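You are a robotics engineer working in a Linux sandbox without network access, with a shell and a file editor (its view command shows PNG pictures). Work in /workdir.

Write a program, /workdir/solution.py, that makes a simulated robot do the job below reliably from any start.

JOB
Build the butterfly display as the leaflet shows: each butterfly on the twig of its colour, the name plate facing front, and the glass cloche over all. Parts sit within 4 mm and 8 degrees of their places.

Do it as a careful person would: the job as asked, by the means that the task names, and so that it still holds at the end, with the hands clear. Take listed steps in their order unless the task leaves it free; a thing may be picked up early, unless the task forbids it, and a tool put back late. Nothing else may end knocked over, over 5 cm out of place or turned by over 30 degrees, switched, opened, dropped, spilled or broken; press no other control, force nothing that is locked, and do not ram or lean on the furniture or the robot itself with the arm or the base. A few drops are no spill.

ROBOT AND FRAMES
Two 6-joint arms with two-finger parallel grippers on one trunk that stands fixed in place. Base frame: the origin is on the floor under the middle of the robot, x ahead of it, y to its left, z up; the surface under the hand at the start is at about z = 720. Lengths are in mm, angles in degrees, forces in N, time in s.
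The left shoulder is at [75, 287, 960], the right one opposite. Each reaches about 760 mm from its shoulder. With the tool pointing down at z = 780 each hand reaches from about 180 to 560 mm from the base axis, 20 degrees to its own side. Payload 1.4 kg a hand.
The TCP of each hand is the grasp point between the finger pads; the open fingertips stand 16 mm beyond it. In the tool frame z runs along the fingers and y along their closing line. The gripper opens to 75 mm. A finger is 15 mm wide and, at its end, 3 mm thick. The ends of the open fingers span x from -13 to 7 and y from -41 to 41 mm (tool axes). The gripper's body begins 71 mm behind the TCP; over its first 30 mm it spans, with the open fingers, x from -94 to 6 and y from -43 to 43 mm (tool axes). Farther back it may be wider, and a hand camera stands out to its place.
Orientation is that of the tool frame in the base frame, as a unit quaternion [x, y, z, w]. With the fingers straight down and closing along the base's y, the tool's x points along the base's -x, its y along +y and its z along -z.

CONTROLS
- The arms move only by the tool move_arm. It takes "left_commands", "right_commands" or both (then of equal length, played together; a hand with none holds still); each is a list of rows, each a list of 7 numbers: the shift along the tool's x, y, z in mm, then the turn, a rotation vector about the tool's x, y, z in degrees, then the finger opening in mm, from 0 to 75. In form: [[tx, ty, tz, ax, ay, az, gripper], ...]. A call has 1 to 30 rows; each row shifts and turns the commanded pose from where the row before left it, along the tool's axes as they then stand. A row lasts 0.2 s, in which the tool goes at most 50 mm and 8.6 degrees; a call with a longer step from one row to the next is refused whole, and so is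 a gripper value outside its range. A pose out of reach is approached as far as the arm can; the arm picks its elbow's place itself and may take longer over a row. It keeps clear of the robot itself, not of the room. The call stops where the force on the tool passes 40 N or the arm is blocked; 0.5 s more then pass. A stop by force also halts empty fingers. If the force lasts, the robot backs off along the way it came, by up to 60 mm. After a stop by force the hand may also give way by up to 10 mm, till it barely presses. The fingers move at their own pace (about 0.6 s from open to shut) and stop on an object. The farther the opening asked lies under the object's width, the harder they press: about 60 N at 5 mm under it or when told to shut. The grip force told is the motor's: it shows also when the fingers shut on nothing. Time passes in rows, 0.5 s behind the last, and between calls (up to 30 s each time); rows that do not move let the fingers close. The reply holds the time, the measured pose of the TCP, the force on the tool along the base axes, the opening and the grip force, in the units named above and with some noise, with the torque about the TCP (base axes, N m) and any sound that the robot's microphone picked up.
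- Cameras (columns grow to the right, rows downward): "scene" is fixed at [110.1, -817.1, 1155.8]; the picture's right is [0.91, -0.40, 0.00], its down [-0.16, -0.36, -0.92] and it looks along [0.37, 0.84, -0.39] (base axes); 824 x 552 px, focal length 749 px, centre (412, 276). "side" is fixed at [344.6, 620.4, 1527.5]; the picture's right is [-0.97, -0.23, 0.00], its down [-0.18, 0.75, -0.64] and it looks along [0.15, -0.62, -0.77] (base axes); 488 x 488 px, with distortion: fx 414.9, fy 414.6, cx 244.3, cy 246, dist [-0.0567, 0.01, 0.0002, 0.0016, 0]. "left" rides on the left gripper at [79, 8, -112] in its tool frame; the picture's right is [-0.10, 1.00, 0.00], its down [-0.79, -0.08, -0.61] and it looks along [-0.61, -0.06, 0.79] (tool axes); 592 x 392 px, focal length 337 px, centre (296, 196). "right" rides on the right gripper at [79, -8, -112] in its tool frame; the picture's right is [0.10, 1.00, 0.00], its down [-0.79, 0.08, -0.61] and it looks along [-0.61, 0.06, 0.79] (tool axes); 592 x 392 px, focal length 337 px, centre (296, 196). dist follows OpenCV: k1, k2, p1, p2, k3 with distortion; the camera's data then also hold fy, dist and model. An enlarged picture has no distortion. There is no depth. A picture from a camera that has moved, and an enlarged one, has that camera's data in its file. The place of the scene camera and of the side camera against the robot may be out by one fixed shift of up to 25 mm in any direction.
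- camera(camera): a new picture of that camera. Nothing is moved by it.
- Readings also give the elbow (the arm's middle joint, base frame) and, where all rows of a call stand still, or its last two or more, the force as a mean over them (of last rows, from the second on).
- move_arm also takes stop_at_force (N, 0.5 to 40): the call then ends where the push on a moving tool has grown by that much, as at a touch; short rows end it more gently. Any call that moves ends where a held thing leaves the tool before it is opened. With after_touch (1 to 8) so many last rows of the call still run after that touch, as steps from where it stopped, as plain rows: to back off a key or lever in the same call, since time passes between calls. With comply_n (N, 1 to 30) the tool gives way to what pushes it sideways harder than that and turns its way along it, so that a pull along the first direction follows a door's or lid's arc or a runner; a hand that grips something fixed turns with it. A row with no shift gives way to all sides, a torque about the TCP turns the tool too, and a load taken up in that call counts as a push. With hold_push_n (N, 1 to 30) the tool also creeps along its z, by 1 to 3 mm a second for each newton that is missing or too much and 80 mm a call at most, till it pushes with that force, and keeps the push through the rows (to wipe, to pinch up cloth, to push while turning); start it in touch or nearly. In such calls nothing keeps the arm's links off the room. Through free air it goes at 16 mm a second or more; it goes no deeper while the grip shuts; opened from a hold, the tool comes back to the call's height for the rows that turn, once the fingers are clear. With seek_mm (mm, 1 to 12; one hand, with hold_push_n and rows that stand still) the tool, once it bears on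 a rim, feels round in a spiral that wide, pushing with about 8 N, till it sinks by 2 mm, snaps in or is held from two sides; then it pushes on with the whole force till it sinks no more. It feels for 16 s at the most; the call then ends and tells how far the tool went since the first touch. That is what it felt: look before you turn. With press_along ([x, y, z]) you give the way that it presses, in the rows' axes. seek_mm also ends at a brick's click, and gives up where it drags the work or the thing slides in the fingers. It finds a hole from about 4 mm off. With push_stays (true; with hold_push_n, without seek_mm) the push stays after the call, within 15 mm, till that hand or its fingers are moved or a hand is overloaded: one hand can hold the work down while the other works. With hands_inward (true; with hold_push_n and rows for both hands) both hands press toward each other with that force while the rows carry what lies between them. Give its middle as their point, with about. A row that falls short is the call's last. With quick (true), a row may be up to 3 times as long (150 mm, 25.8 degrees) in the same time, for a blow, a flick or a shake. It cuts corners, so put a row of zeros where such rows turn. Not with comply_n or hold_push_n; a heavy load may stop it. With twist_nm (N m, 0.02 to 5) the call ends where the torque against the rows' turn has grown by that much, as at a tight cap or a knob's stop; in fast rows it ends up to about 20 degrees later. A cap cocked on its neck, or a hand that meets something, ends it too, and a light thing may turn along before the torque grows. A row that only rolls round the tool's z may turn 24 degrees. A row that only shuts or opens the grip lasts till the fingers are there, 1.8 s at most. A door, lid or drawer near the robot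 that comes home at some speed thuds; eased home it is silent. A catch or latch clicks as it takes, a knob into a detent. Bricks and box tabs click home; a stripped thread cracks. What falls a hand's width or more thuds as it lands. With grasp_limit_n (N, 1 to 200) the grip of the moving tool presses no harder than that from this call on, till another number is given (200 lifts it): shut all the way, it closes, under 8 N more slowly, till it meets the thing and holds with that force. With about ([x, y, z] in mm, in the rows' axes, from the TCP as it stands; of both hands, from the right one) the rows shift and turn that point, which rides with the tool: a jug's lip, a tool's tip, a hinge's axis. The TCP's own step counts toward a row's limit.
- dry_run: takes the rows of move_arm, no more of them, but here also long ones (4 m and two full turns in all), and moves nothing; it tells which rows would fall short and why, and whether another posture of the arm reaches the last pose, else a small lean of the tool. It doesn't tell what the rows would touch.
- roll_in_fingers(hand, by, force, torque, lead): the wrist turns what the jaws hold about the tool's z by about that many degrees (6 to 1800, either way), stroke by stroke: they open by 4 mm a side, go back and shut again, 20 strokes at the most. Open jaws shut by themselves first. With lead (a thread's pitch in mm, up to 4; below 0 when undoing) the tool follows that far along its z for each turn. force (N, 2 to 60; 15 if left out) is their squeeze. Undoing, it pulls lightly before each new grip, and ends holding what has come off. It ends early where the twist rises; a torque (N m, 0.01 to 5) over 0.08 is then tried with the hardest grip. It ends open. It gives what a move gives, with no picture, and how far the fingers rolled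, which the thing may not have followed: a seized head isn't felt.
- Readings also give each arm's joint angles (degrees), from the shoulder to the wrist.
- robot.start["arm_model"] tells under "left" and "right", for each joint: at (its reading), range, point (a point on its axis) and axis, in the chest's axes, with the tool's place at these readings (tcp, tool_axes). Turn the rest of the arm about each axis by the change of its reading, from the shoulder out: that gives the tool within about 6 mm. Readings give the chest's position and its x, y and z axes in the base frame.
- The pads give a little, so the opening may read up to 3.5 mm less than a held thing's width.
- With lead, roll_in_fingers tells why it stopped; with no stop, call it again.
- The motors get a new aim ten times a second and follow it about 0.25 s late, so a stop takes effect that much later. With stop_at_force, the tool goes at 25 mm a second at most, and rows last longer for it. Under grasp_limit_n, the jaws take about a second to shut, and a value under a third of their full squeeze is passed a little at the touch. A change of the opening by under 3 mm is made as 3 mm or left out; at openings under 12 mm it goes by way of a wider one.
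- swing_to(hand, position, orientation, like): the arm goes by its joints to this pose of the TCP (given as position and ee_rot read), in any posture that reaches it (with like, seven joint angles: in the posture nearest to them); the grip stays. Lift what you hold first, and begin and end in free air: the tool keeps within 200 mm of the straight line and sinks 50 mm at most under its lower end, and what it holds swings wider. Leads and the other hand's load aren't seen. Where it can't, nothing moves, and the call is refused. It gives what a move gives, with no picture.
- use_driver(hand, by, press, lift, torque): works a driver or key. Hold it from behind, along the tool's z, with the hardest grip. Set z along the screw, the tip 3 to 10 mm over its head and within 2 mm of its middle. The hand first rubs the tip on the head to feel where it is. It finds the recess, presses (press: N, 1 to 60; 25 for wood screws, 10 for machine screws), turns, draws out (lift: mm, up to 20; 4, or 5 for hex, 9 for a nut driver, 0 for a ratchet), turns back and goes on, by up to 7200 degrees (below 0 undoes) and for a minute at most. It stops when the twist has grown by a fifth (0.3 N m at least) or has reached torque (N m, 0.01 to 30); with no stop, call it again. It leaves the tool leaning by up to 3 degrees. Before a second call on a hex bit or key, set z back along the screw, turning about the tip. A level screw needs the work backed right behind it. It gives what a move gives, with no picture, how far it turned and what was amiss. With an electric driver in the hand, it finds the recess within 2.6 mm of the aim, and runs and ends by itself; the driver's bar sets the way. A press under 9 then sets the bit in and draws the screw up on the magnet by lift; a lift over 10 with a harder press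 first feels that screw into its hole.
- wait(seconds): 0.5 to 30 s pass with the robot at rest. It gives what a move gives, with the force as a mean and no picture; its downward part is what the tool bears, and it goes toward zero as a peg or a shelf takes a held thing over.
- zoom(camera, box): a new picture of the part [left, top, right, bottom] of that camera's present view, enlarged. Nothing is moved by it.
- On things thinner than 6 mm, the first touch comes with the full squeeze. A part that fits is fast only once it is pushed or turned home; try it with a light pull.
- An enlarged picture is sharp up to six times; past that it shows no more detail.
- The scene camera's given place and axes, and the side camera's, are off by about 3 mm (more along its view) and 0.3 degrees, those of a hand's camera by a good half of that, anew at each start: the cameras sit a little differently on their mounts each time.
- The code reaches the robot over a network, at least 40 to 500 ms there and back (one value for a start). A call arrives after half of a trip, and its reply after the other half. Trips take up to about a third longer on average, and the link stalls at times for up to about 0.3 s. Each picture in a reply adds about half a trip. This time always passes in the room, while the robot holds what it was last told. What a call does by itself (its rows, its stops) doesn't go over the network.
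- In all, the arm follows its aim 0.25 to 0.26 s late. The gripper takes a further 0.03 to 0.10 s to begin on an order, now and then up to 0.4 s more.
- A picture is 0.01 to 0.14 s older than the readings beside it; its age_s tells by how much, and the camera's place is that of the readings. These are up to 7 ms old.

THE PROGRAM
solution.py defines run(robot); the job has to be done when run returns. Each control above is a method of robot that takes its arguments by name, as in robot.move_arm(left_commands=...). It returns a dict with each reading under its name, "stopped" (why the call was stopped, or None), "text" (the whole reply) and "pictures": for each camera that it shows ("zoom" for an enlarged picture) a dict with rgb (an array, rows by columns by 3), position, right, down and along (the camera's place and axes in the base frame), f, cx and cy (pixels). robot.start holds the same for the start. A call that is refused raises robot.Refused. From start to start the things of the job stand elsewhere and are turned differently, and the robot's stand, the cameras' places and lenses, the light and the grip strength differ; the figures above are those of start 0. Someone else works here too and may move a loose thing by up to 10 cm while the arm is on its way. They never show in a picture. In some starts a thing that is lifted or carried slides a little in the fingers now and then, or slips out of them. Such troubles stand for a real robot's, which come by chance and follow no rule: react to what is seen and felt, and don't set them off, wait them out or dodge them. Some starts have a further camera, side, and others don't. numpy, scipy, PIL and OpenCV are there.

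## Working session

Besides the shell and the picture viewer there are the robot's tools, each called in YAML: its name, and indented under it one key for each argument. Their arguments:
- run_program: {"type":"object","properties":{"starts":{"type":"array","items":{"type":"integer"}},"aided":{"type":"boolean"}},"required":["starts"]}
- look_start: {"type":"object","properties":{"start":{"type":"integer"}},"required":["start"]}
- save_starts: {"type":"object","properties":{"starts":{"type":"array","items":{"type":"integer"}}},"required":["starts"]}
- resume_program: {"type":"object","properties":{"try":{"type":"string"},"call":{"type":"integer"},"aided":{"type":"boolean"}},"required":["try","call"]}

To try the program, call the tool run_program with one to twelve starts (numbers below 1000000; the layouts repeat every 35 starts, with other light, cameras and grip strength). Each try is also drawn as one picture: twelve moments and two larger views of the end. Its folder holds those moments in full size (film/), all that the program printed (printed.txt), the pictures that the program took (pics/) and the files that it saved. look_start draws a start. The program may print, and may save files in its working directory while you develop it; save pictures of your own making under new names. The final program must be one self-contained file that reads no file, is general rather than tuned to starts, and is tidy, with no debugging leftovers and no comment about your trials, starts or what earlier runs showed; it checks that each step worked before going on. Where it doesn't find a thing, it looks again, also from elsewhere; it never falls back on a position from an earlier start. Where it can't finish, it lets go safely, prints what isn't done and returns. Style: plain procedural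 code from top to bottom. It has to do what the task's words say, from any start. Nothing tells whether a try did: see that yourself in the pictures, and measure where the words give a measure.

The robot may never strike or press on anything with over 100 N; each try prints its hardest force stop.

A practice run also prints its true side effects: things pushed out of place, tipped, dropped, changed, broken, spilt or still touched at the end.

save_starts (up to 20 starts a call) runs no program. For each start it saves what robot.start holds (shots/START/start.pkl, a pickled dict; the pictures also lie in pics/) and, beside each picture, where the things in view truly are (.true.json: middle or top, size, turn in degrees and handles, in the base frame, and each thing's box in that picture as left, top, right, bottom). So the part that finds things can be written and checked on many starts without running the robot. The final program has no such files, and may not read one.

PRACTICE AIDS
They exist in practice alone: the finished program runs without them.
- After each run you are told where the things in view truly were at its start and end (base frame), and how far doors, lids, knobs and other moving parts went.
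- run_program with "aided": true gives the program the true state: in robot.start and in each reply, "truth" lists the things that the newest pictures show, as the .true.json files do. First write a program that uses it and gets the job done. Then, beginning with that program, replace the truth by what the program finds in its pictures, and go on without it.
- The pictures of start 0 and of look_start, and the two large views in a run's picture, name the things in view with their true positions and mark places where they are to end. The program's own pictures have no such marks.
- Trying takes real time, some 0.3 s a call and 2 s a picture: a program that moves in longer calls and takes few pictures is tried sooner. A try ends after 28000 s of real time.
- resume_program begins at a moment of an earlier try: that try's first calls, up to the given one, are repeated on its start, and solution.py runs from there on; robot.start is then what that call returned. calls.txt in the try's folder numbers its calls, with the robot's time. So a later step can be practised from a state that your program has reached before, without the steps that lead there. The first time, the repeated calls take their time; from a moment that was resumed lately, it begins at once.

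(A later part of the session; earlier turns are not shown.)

run_program:
  starts: [0,2,7,9,15,18]

```text
start 0: the program ran to its end; ended at 3115 s after 1849 calls; force stops 1, the hardest at 42 N; side effects: none; picture: runs/017_start0/film.png
truly, at the start (base frame, mm): round cloche base middle [496.0, -50.0, 747.0], turned -90.0 degrees; lower branch middle [428.0, 141.0, 765.0], turned -90.0 degrees; blue butterfly middle [474.0, -310.0, 763.0], turned -90.0 degrees; orange butterfly middle [549.0, -340.0, 763.0], turned -90.0 degrees; white butterfly middle [399.0, -354.0, 763.0], turned -90.0 degrees; green butterfly middle [550.0, -190.0, 763.0], turned -90.0 degrees; upper branch middle [336.0, 126.0, 764.0], turned -72.0 degrees; yellow butterfly middle [399.0, -429.0, 763.0], turned -90.0 degrees; red butterfly middle [550.0, -265.0, 763.0], turned -90.0 degrees; pink butterfly middle [399.0, -279.0, 763.0], turned -90.0 degrees; teal butterfly middle [474.0, -385.0, 763.0], turned -90.0 degrees; purple butterfly middle [475.0, -235.0, 763.0], turned -90.0 degrees; snail shell middle [435.0, 267.0, 744.0], turned -57.0 degrees; toadstool middle [363.0, 394.0, 750.0], turned -180.0 degrees; fir cone middle [348.0, 285.0, 751.0], turned 143.0 degrees; butterfly name plate middle [356.0, -49.0, 748.0], turned -90.0 degrees
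truly, at the end (base frame, mm): round cloche base middle [472.0, -66.0, 747.0], turned -84.0 degrees; lower branch middle [492.0, -64.0, 784.0], turned -84.0 degrees; blue butterfly middle [470.0, -14.0, 816.0], turned -119.0 degrees; orange butterfly middle [480.0, -118.0, 816.0], turned -78.0 degrees; white butterfly middle [512.0, -37.0, 816.0], turned -84.0 degrees; green butterfly middle [520.0, -87.0, 816.0], turned -83.0 degrees; upper branch middle [473.0, -66.0, 837.0], turned -84.0 degrees; yellow butterfly middle [447.0, -39.0, 870.0], turned -120.0 degrees; red butterfly middle [453.0, -97.0, 870.0], turned -71.0 degrees; pink butterfly middle [493.0, -30.0, 870.0], turned -84.0 degrees; teal butterfly middle [498.0, -97.0, 870.0], turned -84.0 degrees; purple butterfly middle [474.0, -66.0, 889.0], turned -85.0 degrees; snail shell middle [438.0, -69.0, 773.0], turned -64.0 degrees; toadstool middle [441.0, -33.0, 775.0], turned -143.0 degrees; fir cone middle [442.0, -112.0, 779.0], turned 32.0 degrees; butterfly name plate middle [412.0, -72.0, 771.0], turned -84.0 degrees
yellow butterfly: it does not go in; trying again
teal butterfly: it does not go in; trying again
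cloche: the right arm was stopped on its way
cloche: the left hand finds no place to look from
cloche: it was not found
cloche: it was not found
cloche: the left hand finds no place to look from
cloche: the left hand finds no place to look from
cloche: it was not found
cloche: it was not found
cloche: it was not found
cloche: it was not found
Stopped: the cloche would not go into its place.
Not done: cloche.
calls 1849 robot time 3115 real 4374

start 2: the program did not end by itself; ended at 105 s after 77 calls; force stops 0; side effects: none; picture: runs/017_start2/film.png
truly, at the start (base frame, mm): round cloche base middle [512.0, -90.0, 747.0], turned -89.0 degrees; lower branch middle [439.0, 98.0, 765.0], turned -89.0 degrees; blue butterfly middle [499.0, -350.0, 763.0], turned -89.0 degrees; orange butterfly middle [575.0, -379.0, 763.0], turned -89.0 degrees; white butterfly middle [425.0, -397.0, 763.0], turned -89.0 degrees; green butterfly middle [571.0, -229.0, 763.0], turned -89.0 degrees; upper branch middle [633.0, 88.0, 764.0], turned -171.0 degrees; yellow butterfly middle [427.0, -472.0, 763.0], turned -89.0 degrees; red butterfly middle [573.0, -304.0, 763.0], turned -89.0 degrees; pink butterfly middle [423.0, -322.0, 763.0], turned -89.0 degrees; teal butterfly middle [501.0, -425.0, 763.0], turned -89.0 degrees; purple butterfly middle [497.0, -275.0, 763.0], turned -89.0 degrees; snail shell middle [436.0, 367.0, 735.0], turned 30.0 degrees; toadstool middle [436.0, 250.0, 738.0], turned -101.0 degrees; fir cone middle [380.0, 194.0, 751.0], turned 5.0 degrees; butterfly name plate middle [372.0, -94.0, 748.0], turned -89.0 degrees
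truly, at the end (base frame, mm): round cloche base middle [512.0, -90.0, 747.0], turned -89.0 degrees; lower branch middle [439.0, 98.0, 765.0], turned -89.0 degrees; blue butterfly middle [499.0, -350.0, 763.0], turned -89.0 degrees; orange butterfly middle [575.0, -379.0, 763.0], turned -89.0 degrees; white butterfly middle [425.0, -397.0, 763.0], turned -89.0 degrees; green butterfly middle [571.0, -229.0, 763.0], turned -89.0 degrees; upper branch middle [633.0, 88.0, 764.0], turned -171.0 degrees; yellow butterfly middle [427.0, -472.0, 763.0], turned -89.0 degrees; red butterfly middle [573.0, -304.0, 763.0], turned -89.0 degrees; pink butterfly middle [423.0, -322.0, 763.0], turned -89.0 degrees; teal butterfly middle [501.0, -425.0, 763.0], turned -89.0 degrees; purple butterfly middle [497.0, -275.0, 763.0], turned -89.0 degrees; snail shell middle [436.0, 367.0, 735.0], turned 30.0 degrees; toadstool middle [436.0, 250.0, 738.0], turned -101.0 degrees; fir cone middle [380.0, 194.0, 751.0], turned 5.0 degrees; butterfly name plate middle [372.0, -94.0, 748.0], turned -89.0 degrees

start 7: the program ran to its end; ended at 2216 s after 1193 calls; force stops 0; side effects: none; picture: runs/017_start7/film.png
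truly, at the start (base frame, mm): round cloche base middle [419.0, -159.0, 747.0], turned -90.0 degrees; lower branch middle [350.0, 31.0, 765.0], turned -90.0 degrees; blue butterfly middle [400.0, -419.0, 763.0], turned -90.0 degrees; orange butterfly middle [476.0, -449.0, 763.0], turned -90.0 degrees; white butterfly middle [326.0, -464.0, 763.0], turned -90.0 degrees; green butterfly middle [475.0, -299.0, 763.0], turned -90.0 degrees; upper branch middle [439.0, 47.0, 764.0], turned 122.0 degrees; yellow butterfly middle [326.0, -539.0, 763.0], turned -90.0 degrees; red butterfly middle [475.0, -374.0, 763.0], turned -90.0 degrees; pink butterfly middle [325.0, -389.0, 763.0], turned -90.0 degrees; teal butterfly middle [401.0, -494.0, 763.0], turned -90.0 degrees; purple butterfly middle [400.0, -344.0, 763.0], turned -90.0 degrees; snail shell middle [342.0, 322.0, 735.0], turned -71.0 degrees; toadstool middle [280.0, 246.0, 750.0], turned -147.0 degrees; fir cone middle [275.0, 128.0, 751.0], turned -44.0 degrees; butterfly name plate middle [279.0, -159.0, 748.0], turned -90.0 degrees
truly, at the end (base frame, mm): round cloche base middle [419.0, -159.0, 747.0], turned -90.0 degrees; lower branch middle [439.0, -160.0, 784.0], turned -95.0 degrees; blue butterfly middle [428.0, -107.0, 816.0], turned -101.0 degrees; orange butterfly middle [418.0, -209.0, 816.0], turned -94.0 degrees; white butterfly middle [466.0, -137.0, 816.0], turned -108.0 degrees; green butterfly middle [462.0, -187.0, 816.0], turned -103.0 degrees; upper branch middle [421.0, -158.0, 837.0], turned -94.0 degrees; yellow butterfly middle [474.0, -527.0, 734.0], turned 178.0 degrees; red butterfly middle [395.0, -186.0, 870.0], turned -99.0 degrees; pink butterfly middle [446.0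, -125.0, 870.0], turned -94.0 degrees; teal butterfly middle [442.0, -192.0, 870.0], turned -94.0 degrees; purple butterfly middle [425.0, -157.0, 889.0], turned -47.0 degrees; snail shell middle [386.0, -159.0, 773.0], turned -20.0 degrees; toadstool middle [385.0, -116.0, 778.0], turned -179.0 degrees; fir cone middle [385.0, -201.0, 779.0], turned -112.0 degrees; butterfly name plate middle [360.0, -159.0, 771.0], turned -90.0 degrees
yellow butterfly: no grip reaches both the part and its seat
yellow butterfly: it does not sit in the fingers as expected; trying again
yellow butterfly: it does not sit in the fingers as expected; trying again
yellow butterfly: it does not sit in the fingers as expected; trying again
yellow butterfly: it does not sit in the fingers as expected; trying again
yellow butterfly: the left hand finds no place to look from; trying again
yellow butterfly: the left hand finds no place to look from; trying again
teal butterfly: the left hand finds no place to look from; trying again
teal butterfly: it does not go in; trying again
teal butterfly: it does not go in; trying again
teal butterfly: no grip reaches both the part and its seat; trying again
teal butterfly: no grip reaches both the part and its seat; trying again
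teal butterfly: no grip reaches both the part and its seat; trying again
teal butterfly: no grip reaches both the part and its seat; trying again
teal butterfly: it does not go in; trying again
red butterfly: it does not go in; trying again
red butterfly: it does not go in; trying again
yellow butterfly: it is no longer where it was
yellow butterfly: no grip reaches both the part and its seat
yellow butterfly: no grip reaches both the part and its seat
yellow butterfly: a pose is out of the right arm's reach
ValueError: cannot convert float NaN to integer
calls 1193 robot time 2216 real 3403

start 9: the program ran to its end; ended at 1209 s after 852 calls; force stops 0; side effects: none; picture: runs/017_start9/film.png
truly, at the start (base frame, mm): round cloche base middle [431.0, -158.0, 747.0], turned -90.0 degrees; lower branch middle [362.0, 32.0, 765.0], turned -90.0 degrees; blue butterfly middle [410.0, -418.0, 763.0], turned -90.0 degrees; orange butterfly middle [485.0, -448.0, 763.0], turned -90.0 degrees; white butterfly middle [335.0, -463.0, 763.0], turned -90.0 degrees; green butterfly middle [485.0, -298.0, 763.0], turned -90.0 degrees; upper branch middle [470.0, 27.0, 764.0], turned -90.0 degrees; yellow butterfly middle [335.0, -538.0, 763.0], turned -90.0 degrees; red butterfly middle [485.0, -373.0, 763.0], turned -90.0 degrees; pink butterfly middle [335.0, -388.0, 763.0], turned -90.0 degrees; teal butterfly middle [410.0, -493.0, 763.0], turned -90.0 degrees; purple butterfly middle [410.0, -343.0, 763.0], turned -90.0 degrees; snail shell middle [340.0, 325.0, 735.0], turned 58.0 degrees; toadstool middle [369.0, 148.0, 750.0], turned -90.0 degrees; fir cone middle [299.0, 275.0, 751.0], turned 70.0 degrees; butterfly name plate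 middle [291.0, -158.0, 748.0], turned -90.0 degrees
truly, at the end (base frame, mm): round cloche base middle [431.0, -158.0, 747.0], turned -90.0 degrees; lower branch middle [450.0, -158.0, 784.0], turned -91.0 degrees; blue butterfly middle [434.0, -104.0, 816.0], turned -91.0 degrees; orange butterfly middle [434.0, -208.0, 816.0], turned -92.0 degrees; white butterfly middle [475.0, -132.0, 816.0], turned -92.0 degrees; green butterfly middle [475.0, -182.0, 816.0], turned -91.0 degrees; upper branch middle [432.0, -157.0, 837.0], turned -91.0 degrees; yellow butterfly middle [410.0, -127.0, 870.0], turned -93.0 degrees; red butterfly middle [405.0, -186.0, 870.0], turned -92.0 degrees; pink butterfly middle [457.0, -126.0, 870.0], turned -93.0 degrees; teal butterfly middle [454.0, -191.0, 870.0], turned -93.0 degrees; purple butterfly middle [434.0, -157.0, 889.0], turned -92.0 degrees; snail shell middle [397.0, -158.0, 773.0], turned -39.0 degrees; toadstool middle [396.0, -115.0, 778.0], turned 11.0 degrees; fir cone middle [397.0, -201.0, 779.0], turned -46.0 degrees; butterfly name plate middle [371.0, -158.0, 771.0], turned -90.0 degrees
orange butterfly: it does not go in; trying again
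cloche: the left hand finds no place to look from
cloche: the left hand finds no place to look from
cloche: the left hand finds no place to look from
cloche: the left hand finds no place to look from
cloche: the left hand finds no place to look from
cloche: the left hand finds no place to look from
cloche: the left hand finds no place to look from
cloche: the left hand finds no place to look from
cloche: the left hand finds no place to look from
cloche: the left hand finds no place to look from
cloche: the left hand finds no place to look from
cloche: the left hand finds no place to look from
Stopped: the cloche would not go into its place.
Not done: cloche.
calls 852 robot time 1208 real 2073

start 15: the program ran to its end; ended at 1459 s after 768 calls; force stops 0; side effects: none; picture: runs/017_start15/film.png
truly, at the start (base frame, mm): round cloche base middle [472.0, -100.0, 747.0], turned -90.0 degrees; lower branch middle [417.0, 105.0, 754.0], turned 94.0 degrees; blue butterfly middle [452.0, -360.0, 763.0], turned -90.0 degrees; orange butterfly middle [527.0, -390.0, 763.0], turned -90.0 degrees; white butterfly middle [377.0, -405.0, 763.0], turned -90.0 degrees; green butterfly middle [527.0, -240.0, 763.0], turned -90.0 degrees; upper branch middle [312.0, 103.0, 764.0], turned 95.0 degrees; yellow butterfly middle [377.0, -480.0, 763.0], turned -90.0 degrees; red butterfly middle [527.0, -315.0, 763.0], turned -90.0 degrees; pink butterfly middle [377.0, -330.0, 763.0], turned -90.0 degrees; teal butterfly middle [452.0, -435.0, 763.0], turned -90.0 degrees; purple butterfly middle [452.0, -285.0, 763.0], turned -90.0 degrees; snail shell middle [335.0, 209.0, 744.0], turned -10.0 degrees; toadstool middle [321.0, 289.0, 750.0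], turned -163.0 degrees; fir cone middle [418.0, 231.0, 739.0], turned -75.0 degrees; butterfly name plate middle [332.0, -100.0, 748.0], turned -90.0 degrees
truly, at the end (base frame, mm): round cloche base middle [471.0, -101.0, 747.0], turned -91.0 degrees; lower branch middle [490.0, -103.0, 784.0], turned -97.0 degrees; blue butterfly middle [481.0, -47.0, 816.0], turned -102.0 degrees; orange butterfly middle [432.0, -245.0, 734.0], turned -43.0 degrees; white butterfly middle [518.0, -79.0, 816.0], turned -116.0 degrees; green butterfly middle [512.0, -130.0, 816.0], turned -96.0 degrees; upper branch middle [312.0, 103.0, 764.0], turned 95.0 degrees; yellow butterfly middle [377.0, -480.0, 763.0], turned -90.0 degrees; red butterfly middle [527.0, -315.0, 763.0], turned -90.0 degrees; pink butterfly middle [466.0, -153.0, 816.0], turned -84.0 degrees; teal butterfly middle [452.0, -435.0, 763.0], turned -90.0 degrees; purple butterfly middle [452.0, -285.0, 763.0], turned -90.0 degrees; snail shell middle [437.0, -100.0, 773.0], turned -28.0 degrees; toadstool middle [437.0, -57.0, 778.0], turned -70.0 degrees; fir cone middle [436.0, -143.0, 779.0], turned -159.0 degrees; butterfly name plate middle [412.0, -99.0, 771.0], turned -91.0 degrees
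fir cone: there is no clear way for the left arm; trying again
fir cone: there is no clear way for the left arm; trying again
fir cone: there is no clear way for the left arm; trying again
fir cone: there is no clear way for the left arm; trying again
fir cone: there is no clear way for the left arm; trying again
fir cone: there is no clear way for the left arm; trying again
green butterfly: it does not go in; trying again
orange butterfly: no grip reaches both the part and its seat
orange butterfly: no grip reaches both the part and its seat
orange butterfly: no grip reaches both the part and its seat
orange butterfly: no grip reaches both the part and its seat
orange butterfly: no grip reaches both the part and its seat
orange butterfly: no grip reaches both the part and its seat
orange butterfly: no grip reaches both the part and its seat
orange butterfly: no grip reaches both the part and its seat
orange butterfly: no grip reaches both the part and its seat
orange butterfly: no grip reaches both the part and its seat
Stopped: the orange butterfly would not go into its place.
Not done: orange butterfly, upper branch, pink butterfly, yellow butterfly, purple butterfly, teal butterfly, red butterfly, cloche.
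calls 768 robot time 1459 real 2566

start 18: the program ran to its end; ended at 3238 s after 2114 calls; force stops 6, the hardest at 43 N; side effects: flutter upper on the floor; flutter shell on the floor; picture: runs/017_start18/film.png
truly, at the start (base frame, mm): round cloche base middle [563.0, -52.0, 747.0], turned -89.0 degrees; lower branch middle [564.0, 128.0, 759.0], turned -88.0 degrees; blue butterfly middle [547.0, -312.0, 763.0], turned -89.0 degrees; orange butterfly middle [622.0, -341.0, 763.0], turned -89.0 degrees; white butterfly middle [472.0, -358.0, 763.0], turned -89.0 degrees; green butterfly middle [620.0, -191.0, 763.0], turned -89.0 degrees; upper branch middle [397.0, 227.0, 764.0], turned -87.0 degrees; yellow butterfly middle [473.0, -433.0, 763.0], turned -89.0 degrees; red butterfly middle [621.0, -266.0, 763.0], turned -89.0 degrees; pink butterfly middle [471.0, -283.0, 763.0], turned -89.0 degrees; teal butterfly middle [548.0, -387.0, 763.0], turned -89.0 degrees; purple butterfly middle [546.0, -237.0, 763.0], turned -89.0 degrees; snail shell middle [486.0, 306.0, 744.0], turned 79.0 degrees; toadstool middle [572.0, 417.0, 741.0], turned -112.0 degrees; fir cone middle [528.0, 423.0, 742.0], turned -108.0 degrees; butterfly name plate middle [423.0, -54.0, 748.0], turned -89.0 degrees
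truly, at the end (base frame, mm): round cloche base middle [470.0, -52.0, 750.0], turned 114.0 degrees; lower branch middle [565.0, 128.0, 759.0], turned -88.0 degrees; blue butterfly middle [547.0, -312.0, 763.0], turned -89.0 degrees; orange butterfly middle [623.0, -341.0, 763.0], turned -89.0 degrees; white butterfly middle [473.0, -358.0, 763.0], turned -89.0 degrees; green butterfly middle [621.0, -191.0, 763.0], turned -89.0 degrees; upper branch middle [341.0, -110.0, 27.0], turned 106.0 degrees; yellow butterfly middle [474.0, -433.0, 763.0], turned -89.0 degrees; red butterfly middle [622.0, -266.0, 763.0], turned -89.0 degrees; pink butterfly middle [472.0, -283.0, 763.0], turned -89.0 degrees; teal butterfly middle [548.0, -387.0, 763.0], turned -89.0 degrees; purple butterfly middle [546.0, -237.0, 763.0], turned -89.0 degrees; snail shell middle [263.0, -51.0, 11.0], turned 10.0 degrees; toadstool middle [575.0, 21.0, 749.0], turned 43.0 degrees; fir cone middle [500.0, 23.0, 777.0], turned -16.0 degrees; butterfly name plate middle [428.0, -26.0, 773.0], turned -90.0 degrees
he part and its seat
fir cone: a pose is out of the left arm's reach; trying again
fir cone: a pose is out of the left arm's reach; trying again
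fir cone: it has turned in the fingers; trying again
snail: it is no longer where it was
name plate: it does not go in; trying again
name plate: it does not go in; trying again
name plate: it does not go in; trying again
name plate: it has turned in the fingers; trying again
name plate: it does not go in; trying again
name plate: it has turned in the fingers; trying again
name plate: it does not go in; trying again
name plate: it is no longer where it was
name plate: no grip reaches both the part and its seat
name plate: it is no longer where it was
snail: it is no longer where it was
snail: the fingers did not shut on it
toadstool: no grip reaches both the part and its seat
fir cone: no grip reaches both the part and its seat
fir cone: no grip reaches both the part and its seat
toadstool: no grip reaches both the part and its seat
toadstool: no grip reaches both the part and its seat
toadstool: no grip reaches both the part and its seat
toadstool: no grip reaches both the part and its seat
name plate: it does not go in; trying again
name plate: it does not go in; trying again
name plate: it does not go in; trying again
name plate: it does not go in; trying again
name plate: it is no longer where it was
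fir cone: no grip reaches both the part and its seat
fir cone: no grip reaches both the part and its seat
fir cone: no grip reaches both the part and its seat
fir cone: no grip reaches both the part and its seat
snail: it does not sit in the fingers as expected; trying again
snail: it does not sit in the fingers as expected; trying again
snail: no grip reaches both the part and its seat
snail: it was not found
toadstool: no grip reaches both the part and its seat
toadstool: no grip reaches both the part and its seat
toadstool: no grip reaches both the part and its seat
toadstool: no grip reaches both the part and its seat
name plate: there is no clear way for the right arm
name plate: the fingers did not shut on it
name plate: it is no longer where it was
name plate: it is no longer where it was
Stopped: the fir cone would not go into its place.
Not done: fir cone, snail, toadstool, name plate, lower branch, blue butterfly, white butterfly, green butterfly, orange butterfly, upper branch, pink butterfly, yellow butterfly, purple butterfly, teal butterfly, red butterfly, cloche.
calls 2114 robot time 3238 real 4807
```

```bash
cd /workdir && ls && wc -l src/*
```

```text
__pycache__
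build.py
cal0.pkl
cal0.py
cal0w.pkl
col.py
dev_extra.py
dev_tail.py
devlib.py
ed.py
ed6.pkl
ed_.py
ev.py
kin.pkl
kin.py
kin2.py
layouts.py
lg.sh
lib.py
meas.py
mont.py
pics
pl.py
pl2.py
plan.py
plot.py
runs
sfm.py
sfm6.pkl
sh.py
shots
solution.py
src
start0
t.py
t2.py
v
  196 src/a_geometry.py
  217 src/b_shapes.py
  269 src/c_vision.py
  215 src/d_motion.py
  147 src/e_looking.py
  208 src/f_finding.py
  213 src/g_planning.py
  234 src/h_handling.py
   66 src/z_main.py
 1765 total
```

```bash
cd /workdir && cat src/a_geometry.py src/b_shapes.py
```

```text
"""Builds the butterfly display: ornaments and name plate, lower branch, four
butterflies, upper branch, five butterflies, glass cloche.

Lengths are in mm and angles in degrees. Poses are 4x4 matrices in the table
frame: its origin is the middle of the moss as first seen, x points away from
the name plate's slot and z up.
"""
import itertools

import cv2
import numpy as np
from scipy.spatial import ConvexHull, cKDTree
from scipy.spatial.transform import Rotation

HANDS = ("left", "right")
OTHER = {"left": "right", "right": "left"}
UP = np.array([0.0, 0.0, 1.0])
MOSS_HEIGHT, TRAY, TABLE = 765.0, -36.0, -45.0


class Trouble(Exception):
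    """A step did not work; the text says how."""


# ---------------------------------------------------------------- geometry

def turn(vector):
    return Rotation.from_rotvec(np.radians(vector)).as_matrix()


def turn_of(matrix):
    return np.degrees(Rotation.from_matrix(matrix[..., :3, :3]).as_rotvec())


def frame(rotation=np.eye(3), position=(0, 0, 0)):
    rotation, position = np.asarray(rotation), np.asarray(position)
    shape = np.broadcast_shapes(rotation.shape[:-2], position.shape[:-1])
    pose = np.zeros(shape + (4, 4))
    pose[..., :3, :3], pose[..., :3, 3], pose[..., 3, 3] = rotation, position, 1
    return pose


def shift(*position):
    return frame(position=position if len(position) == 3 else position[0])


def spin(axis, angle):
    """Pose turned about coordinate axis 0, 1 or 2; angle may be an array."""
    angle = np.radians(angle)
    pose = np.tile(np.eye(4), np.shape(angle) + (1, 1))
    a, b = (axis + 1) % 3, (axis + 2) % 3
    pose[..., a, a] = pose[..., b, b] = np.cos(angle)
    pose[..., b, a] = np.sin(angle)
    pose[..., a, b] = -np.sin(angle)
    return pose


def twist(vector):
    return frame(turn(vector[3:6]), vector[:3])


def inv(pose):
    return np.linalg.inv(pose)


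def apply(pose, points):
    return np.asarray(points, float) @ pose[:3, :3].T + pose[:3, 3]


def norm(vectors):
    return np.sqrt(np.einsum("...i,...i", vectors, vectors))


def unit(vectors):
    return vectors / np.maximum(norm(vectors), 1e-9)[..., None]


def tilt_of(pose):
    return np.degrees(np.arccos(np.clip(pose[..., 2, 2], -1, 1)))


def heading(vector):
    return np.degrees(np.arctan2(vector[1], vector[0]))


def wrap(angle):
    return (angle + 180) % 360 - 180


def swing(start, end):
    """The least rotation that takes one direction to another."""
    axis = np.cross(start, end) + [1e-9, 0, 0]
    angle = np.degrees(np.arctan2(norm(axis), np.sum(start * end, axis=-1)))
    return turn(unit(axis) * angle[..., None])


def between(start, end, share):
    rotation = start[:3, :3] @ turn(turn_of(inv(start) @ end) * share)
    return frame(rotation, start[:3, 3] + share * (end[:3, 3] - start[:3, 3]))


def pointing(yaw, pitch=0.0, roll=0.0):
    """Tool axes with the fingers down, then pitched toward the heading yaw."""
    return spin(2, yaw) @ spin(1, -np.asarray(pitch)) @ spin(0, roll) @ spin(1, 180)


def least_squares(residuals, start, rounds, soft):
    """Gauss-Newton fit that discounts residuals beyond soft after two rounds."""
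    values = np.array(start, float)
    for index in range(rounds):
        now = residuals(values)
        slopes = np.array([(residuals(values + step) - now) * 1e3
                           for step in np.eye(len(values)) * 1e-3])
        weights = 1 / (1 + (now / soft) ** 2 * (index > 1))
        values -= np.linalg.solve(slopes * weights @ slopes.T, slopes @ (weights * now))
    return values


# -------------------------------------------------------------- kinematics

SHOULDER = {"left": (60, 300, 960.1), "right": (60, -300, 960.1)}
WRIST_TO_TOOL = shift(166.3, 0, -44) @ spin(1, 90)
JOINT_LOW = np.array([-110, -88, 2, -88, -88, -118])
JOINT_HIGH = np.array([110, 118, 175, 88, 88, 118])
LINK_MASSES = ((1, 1.5, (0, 0, 132)), (2, 1.0, (122, 0, 30)), (3, 0.45, (74, 0, 40)),
               (4, 0.4, (35, 0, 0)), (6, 0.6, (-40, 0, -90)))
JOINT_FLEX = np.array([0, 0.04, 0.02, 0.36, 0.7, 0])
JOINT_PLAY = np.array([0, 0.1, 0, 0.08, 0.08, 0.04])
FIRST_JOINT_PLAY = 0.1


def links(hand, joints):
    """Frames of the six links and of the tool, in the robot's frame."""
    q = np.moveaxis(np.asarray(joints, float), -1, 0)
    steps = [shift(SHOULDER[hand]) @ spin(2, q[0]), shift(20, 0, 0) @ spin(1, q[1]),
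             shift(0, 0, 264) @ spin(1, q[2] - 90), shift(245, 0, 60) @ spin(1, q[3]),
             shift(74, 0, 0) @ spin(2, q[4]), spin(0, q[5]), WRIST_TO_TOOL]
    return list(itertools.accumulate(steps, np.matmul))


def joints_for(hand, poses):
    """Elbow-up joint angles for tool poses in the robot's frame; NaN beyond reach."""
    wrist = poses @ inv(WRIST_TO_TOOL)
    x, y, z = np.moveaxis(wrist[..., :3, 3] - SHOULDER[hand], -1, 0)
    first = np.degrees(np.arctan2(y, x))
    local = spin(2, -first) @ wrist
    fifth = np.degrees(np.arcsin(np.clip(local[..., 1, 0], -1, 1)))
    sixth = np.degrees(np.arctan2(-local[..., 1, 2], local[..., 1, 1]))
    dip = np.arctan2(-local[..., 2, 0], local[..., 0, 0])
    dip = np.where(dip < -np.pi / 2, dip + 2 * np.pi, dip)
    out, up = np.hypot(x, y) - 20 - 74 * np.cos(dip), z + 74 * np.sin(dip)
    span, forearm = np.hypot(out, up), np.hypot(245, 60)
    with np.errstate(invalid="ignore"):
        at_shoulder = np.arccos((264 ** 2 + span ** 2 - forearm ** 2) / (2 * 264 * span))
        at_elbow = np.arccos((264 ** 2 + forearm ** 2 - span ** 2) / (2 * 264 * forearm))
    second = np.degrees(np.arctan2(out, up) - at_shoulder)
    third = 180 - np.degrees(at_elbow - np.arctan2(60, 245))
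    fourth = np.degrees(dip) - second - third + 90
    return np.stack([first, second, third, fourth, fifth, sixth], axis=-1)


def joint_room(joints):
    """Degrees to the nearest joint limit; the elbow ends where the arm is straight."""
    room = np.minimum(joints - JOINT_LOW, JOINT_HIGH - joints).min(axis=-1)
    return np.nan_to_num(np.minimum(room, (joints[..., 2] - 24) / 2), nan=-99)


def sag(hand, joints, load):
    """How far the links hang below the motors' angles under their weight and a load (kg)."""
    frames = links(hand, joints)
    torques = np.zeros(np.shape(joints))
    for link, mass, middle in LINK_MASSES + ((6, load, (0, 0, 0)),):
        place = frames[link] @ np.r_[middle, 1]
        for joint, axis in enumerate((2, 1, 1, 1, 2, 0)[:link + 1]):
            arm, way = place - frames[joint][..., 3], frames[joint][..., axis]
            lever = arm[..., 0] * way[..., 1] - arm[..., 1] * way[..., 0]
            torques[..., joint] += lever * mass * 0.00981
    return JOINT_FLEX * torques + JOINT_PLAY * np.tanh(torques / 0.05)


def true_tool(arm, joints):
    """Where the tool truly is in the table frame at these motor angles."""
    bent = joints + arm["offsets"] + sag(arm["hand"], joints, arm["load"])
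    bent[..., 0] += arm["play"]
    return arm["mount"] @ links(arm["hand"], bent)[-1]


def rough_joints(arm, poses):
    return joints_for(arm["hand"], inv(arm["mount"]) @ poses) - arm["offsets"]


def motor_joints(arm, pose):
    """The motor angles that bring the tool to this pose of the table frame."""
    joints = rough_joints(arm, pose)
    joints[0] -= arm["play"]
    return joints - sag(arm["hand"], joints, arm["load"])


# ------------------------------------------------------------------ shapes

def thinned(points, spacing):
    """Indices of about one point for each cube of that size."""
    return np.unique(np.round(points[:, :3] / spacing), axis=0, return_index=True)[1]


def solid(points, colour=None, spacing=2.0, rough=0.0):
    """A convex piece with its planes and with samples of its edges and its skin.

    rough tells by how many mm the real outline may differ from the piece's.
    """
    hull = ConvexHull(points)
    edges, skin = [], []
    for face, corners in enumerate(hull.simplices):
        normal, (a, b, c) = hull.equations[face, :3], hull.points[corners]
        count = int(max(norm(b - a), norm(c - a)) / spacing * 1.5) + 2
        u, v = np.array(np.triu_indices(count + 1)) / count
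        spots = a + np.outer(u, b - a) + np.outer(1 - v, c - a)
        skin.append(np.c_[spots, np.tile(normal, (len(spots), 1))])
        for corner, other in enumerate(hull.neighbors[face]):
            beside = hull.equations[other, :3]
            if other > face and normal @ beside < 0.9999:
                start, end = hull.points[np.delete(corners, corner)]
                count = int(norm(end - start) / spacing) + 1
                edges += [np.r_[start + (end - start) * share, unit(end - start), normal, beside]
                          for share in (np.arange(count) + 0.5) / count]
    skin, corners = np.concatenate(skin), hull.points[hull.vertices]
    middle = (corners.min(axis=0) + corners.max(axis=0)) / 2
    return dict(planes=np.unique(hull.equations.round(4), axis=0), corners=corners,
                middle=np.r_[middle, 1], size=norm(corners - middle).max(), colour=colour, rough=rough,
                edges=np.array(edges), skin=skin[thinned(skin, spacing)])


def ring(radius, height, at=(0, 0), sides=24):
    angles = np.arange(sides) * 2 * np.pi / sides
    return np.c_[at[0] + radius * np.cos(angles), at[1] + radius * np.sin(angles),
                 np.full(sides, height)]


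def lathe(profile, colour=None, at=(0, 0), sides=24, spacing=2.0, rough=0.0):
    """A round piece from (radius, height) pairs."""
    return solid(np.concatenate([ring(*step, at, sides) for step in profile]), colour, spacing, rough)


def disc(radius, height, colour, at=(0, 0)):
    return lathe([(radius, height - 0.03), (radius, height + 0.03)], colour, at)


def box(xs, ys, zs, colour=None, spacing=2.0):
    return solid(list(itertools.product(xs, ys, zs)), colour, spacing)


def prism(outline, heights, colour):
    return solid([(*corner, height) for corner in outline for height in heights], colour)


def depth_in(piece, points):
    """How far points lie inside a piece; below zero they lie outside."""
    return -(points @ piece["planes"][:, :3].T + piece["planes"][:, 3]).max(axis=1)


def shape(pieces):
    """Joins pieces and keeps the samples that no other piece covers."""
    joined = dict(pieces=pieces)
    for kind, cover in (("edges", 0.1), ("skin", 0.01)):
        samples = np.concatenate([piece[kind] for piece in pieces])
        owner = np.repeat(np.arange(len(pieces)), [len(piece[kind]) for piece in pieces])
        bare = np.max([depth_in(piece, samples[:, :3]) for piece in pieces], axis=0) < cover
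        joined[kind], joined[kind + "_owner"] = samples[bare], owner[bare]
    joined["colours"] = np.array([piece["colour"] or "" for piece in pieces])
    joined["rough"] = np.array([piece["rough"] if piece["colour"] else np.inf for piece in pieces])
    corners = np.concatenate([piece["corners"] for piece in pieces])
    joined["middle"] = (corners.min(axis=0) + corners.max(axis=0)) / 2
    joined["radius"] = norm(corners - joined["middle"]).max()
    joined["hull"] = solid(corners[thinned(corners, 3)], spacing=50)
    joined["cloud"] = joined["skin"][thinned(joined["skin"], 2.5 + joined["radius"] / 150), :3]
    return joined


def key_outline(half):
    """The branches' pegs and sockets: a square with two corners cut off."""
    return np.array([(1, 1), (1, -1), (-0.29, -1), (-1, -0.29), (-1, 0.29), (-0.29, 1)]) * half


def polar(radius, angle):
    return radius * np.array([np.cos(np.radians(angle)), np.sin(np.radians(angle))])


LOWER_SLEEVES = {"green": (48, -32, 46.8), "white": (48, 32, 46.8),
                 "orange": (52, -90, 46.8), "blue": (52, 90, 46.8)}
UPPER_SLEEVES = {"purple": (0, 0, 70), "teal": (40, -58, 50.4), "pink": (40, 58, 50.4),
                 "red": (40, -132, 50.4), "yellow": (40, 132, 50.4)}
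RINGS = {"fir cone": (-34, -43), "toadstool": (-34, 43), "snail": (-34, 0)}
SLOT_X, TRUNK_X = -59.55, 4.0


def branch_shape(trunk, sleeves):
    pieces = trunk + [prism(key_outline(6.5), (0, 12.5), "wood")]
    for colour, (radius, angle, top) in sleeves.items():
        at = polar(radius, angle)
        pieces += [lathe([(6.1, top - 12), (6.1, top)], colour, at),
                   disc(2.4, top, "hole", at),
                   lathe([(5.9, top - 15.5), (5.9, top - 12)], None, at, 12)]
        if radius:
            joints = [apply(spin(2, angle) @ shift(out, 0, height) @ spin(1, 70), ring(size, 0, sides=10))
                      for out, height, size in ((8, top - 26, 5.3), (radius / 2 + 3, top - 21.5, 4.5),
                                                (radius, top - 13, 3.4))]
            pieces += [solid(np.r_[joints[0], joints[1]], "twig", 3, 0.8),
                       solid(np.r_[joints[1], joints[2]], "twig", 3, 0.8)]
    return shape(pieces)


def butterfly_shape(colour):
    fore = [(1, 39.4), (1, 41.5), (12.1, 57.2), (15.5, 56.7), (18.7, 55), (21, 52.2), (22.2, 48.5),
            (21.8, 45), (20.3, 41.8), (17.8, 39.3)]
    hind = [(1, 41), (2.6, 28.5), (6.5, 27.4), (10.3, 28.3), (13.3, 30.5), (15.2, 33.7), (15.4, 37),
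            (14.3, 41)]
    patch = [(2, 36), (4, 30.5), (9, 31), (16.5, 43), (17, 49), (11, 52.5), (2, 41.5)]
    pieces = [lathe([(6, 12), (6, 21.5), (2.7, 25.5)], "brown"),
              lathe([(1.3, 0), (2, 3), (2, 12.5)], "pin", sides=12, spacing=1),
              lathe([(0.9, 25), (1.7, 43), (1.1, 48.3)], "black", sides=8, rough=0.2)]
    for side in (-1, 1):
        for corners, half, shade, rough in ((fore, 0.35, "wing", 0.4), (hind, 0.2, "wing", 0.4),
                                            (patch, 0.4, colour, np.inf)):
            corners = [(x, side * y, z) for y, z in corners for x in (-half, half)]
            pieces.append(solid(corners, shade, rough=rough))
    return shape(pieces)


def ornament_shape(*pieces):
    return shape([*pieces, lathe([(1.6, 0), (3, 3.5), (3, 8.5)], "wood", sides=16, spacing=1)])


def base_shape():
    pieces = [lathe([(73.1, 0), (76, -12)], "moss", sides=90, spacing=6),
              lathe([(100, TRAY), (100, -20), (93, -4)], "mahogany", sides=36, spacing=4, rough=np.inf),
              box((SLOT_X - 3, SLOT_X + 3), (-28.5, 28.5), (-0.03, 0.03), "hole"),
              box((TRUNK_X - 6.9, TRUNK_X + 6.9), (-6.9, 6.9), (-0.03, 0.03), "hole")]
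    for at, colour in zip(RINGS.values(), ("brown", "red", "yellow")):
        pieces += [disc(6.16, 0.15, colour, at), disc(3.27, 0.18, "hole", at)]
    return shape(pieces)


def tray_shape():
    """The tray's rim, with the racks and stands that are fixed on it."""
    racks = [((x - 11, x + 11), (y - 95, y + 95), -20) for x, y in RACKS]
    stands = [((x - 20, x + 20), (y - 20, y + 20), -20) for x, y in STANDS.values()]
    rest = [((-152, -128), (-37, 37), -23), ((-111, -89), (265, 415), -22)]
    rims = [((x, x + 6), (-436, 442), -30) for x in (-168, 130)]
    rims += [((-168, 136), (y, y + 6), -30) for y in (-436, 436)]
    return shape([box(xs, ys, (TRAY - 1, top), "wood", 3) for xs, ys, top in racks + stands + rest + rims])


RACKS = ((55, -215), (-20, -260), (-95, -305))
STANDS = {"lower branch": (-85, 190), "upper branch": (75, 180)}
SHAPES = {
    "base": base_shape(),
    "tray": tray_shape(),
    "fir cone": ornament_shape(lathe([(5, 8), (9.3, 14), (10.3, 21), (9.5, 28), (6.3, 37), (1.5, 44)],
                                     "brown", rough=0.7)),
    "toadstool": ornament_shape(lathe([(12.5, 30), (12.3, 33), (9.8, 37), (5, 40), (1, 41)], "red"),
                                lathe([(6.8, 8), (5.4, 30.5)], "stem")),
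    "snail": ornament_shape(lathe([(5.5, 13.5), (8.4, 16), (9.2, 19), (8.2, 22), (1.2, 31)], "shell",
                                  rough=1.2),
                            lathe([(6, 8), (6, 12.5)], "olive")),
    "name plate": shape([box((-2.5, 2.5), (-28, 28), (0, 29), "black"),
                         box((-2.53, -2.47), (-25, 25), (10, 27), "gold")]),
    "lower branch": branch_shape([lathe([(14.3, 12), (13.8, 38), (12.8, 64)], "bark", spacing=3, rough=0.3),
                                  disc(12.7, 64, "wood"),
                                  prism(key_outline(6.9), (64, 64.06), "hole")], LOWER_SLEEVES),
    "upper branch": branch_shape([lathe([(12.8, 12), (10.8, 33), (8.3, 54.5)], "bark", spacing=3, rough=0.4)],
                                 UPPER_SLEEVES),
    "cloche": shape([lathe([(7, 190), (13, 195), (13, 207), (6, 212.5)]),
                     lathe([(81.75, 0.47), (81.75, 0.53)], "rim", sides=90, spacing=4),
                     lathe([(83, 1), (83, 128), (77, 149), (59, 167), (32, 179), (5, 183)], None,
                           sides=36, spacing=5)]),
    **{colour + " butterfly": butterfly_shape(colour) for colour in (*LOWER_SLEEVES, *UPPER_SLEEVES)},
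}


def finger_pieces(side):
    """One finger with its slide, shut, in the tool's frame."""
    cuts = [(16, -6, 3), (0, -22, 8), (-30, -50, 21), (-57, -96, 28), (-85, -96, 28)]
    return [solid([(x, side * y, z) for z, back, thick in cuts[first:last]
                   for x in (back, 6.5) for y in (0, thick)], spacing=8)
            for first, last in ((0, 2), (1, 3), (2, 4), (3, 5))]


FINGERS = {side: finger_pieces(side) for side in (-1, 1)}
PALM = [box((-96, 7), (-45, 45), (-100, -68), spacing=12),
        lathe([(30, -85), (30, -195)], at=(-43, 0), sides=10, spacing=12),
        box((62, 104), (-28, 28), (-143, -96), spacing=12),
        box((-20, 70), (-14, 14), (-133, -107), spacing=12)]
ARM_PIECES = {2: box((-35, 280), (-38, 38), (-20, 95), spacing=16),
              3: box((-35, 110), (-38, 38), (-35, 75), spacing=16)}


def hand_pieces(opening):
    """The gripper's pieces, each with its place in the tool's frame."""
    fingers = [(piece, shift(0, side * opening / 2, 0)) for side in FINGERS for piece in FINGERS[side]]
    return fingers + [(piece, np.eye(4)) for piece in PALM]


def arm_pieces(arm, joints, opening):
    """The pieces of a whole arm, each with its place in the table frame."""
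    frames = links(arm["hand"], joints + arm["offsets"])
    tool = true_tool(arm, joints)
    return ([(piece, tool @ place) for piece, place in hand_pieces(opening)]
            + [(piece, arm["mount"] @ frames[link]) for link, piece in ARM_PIECES.items()])


def placed_pieces(name, pose):
    """The pieces of a thing that hide what is behind them."""
    return [(piece, pose) for piece in SHAPES[name]["pieces"] if name != "cloche"]
```

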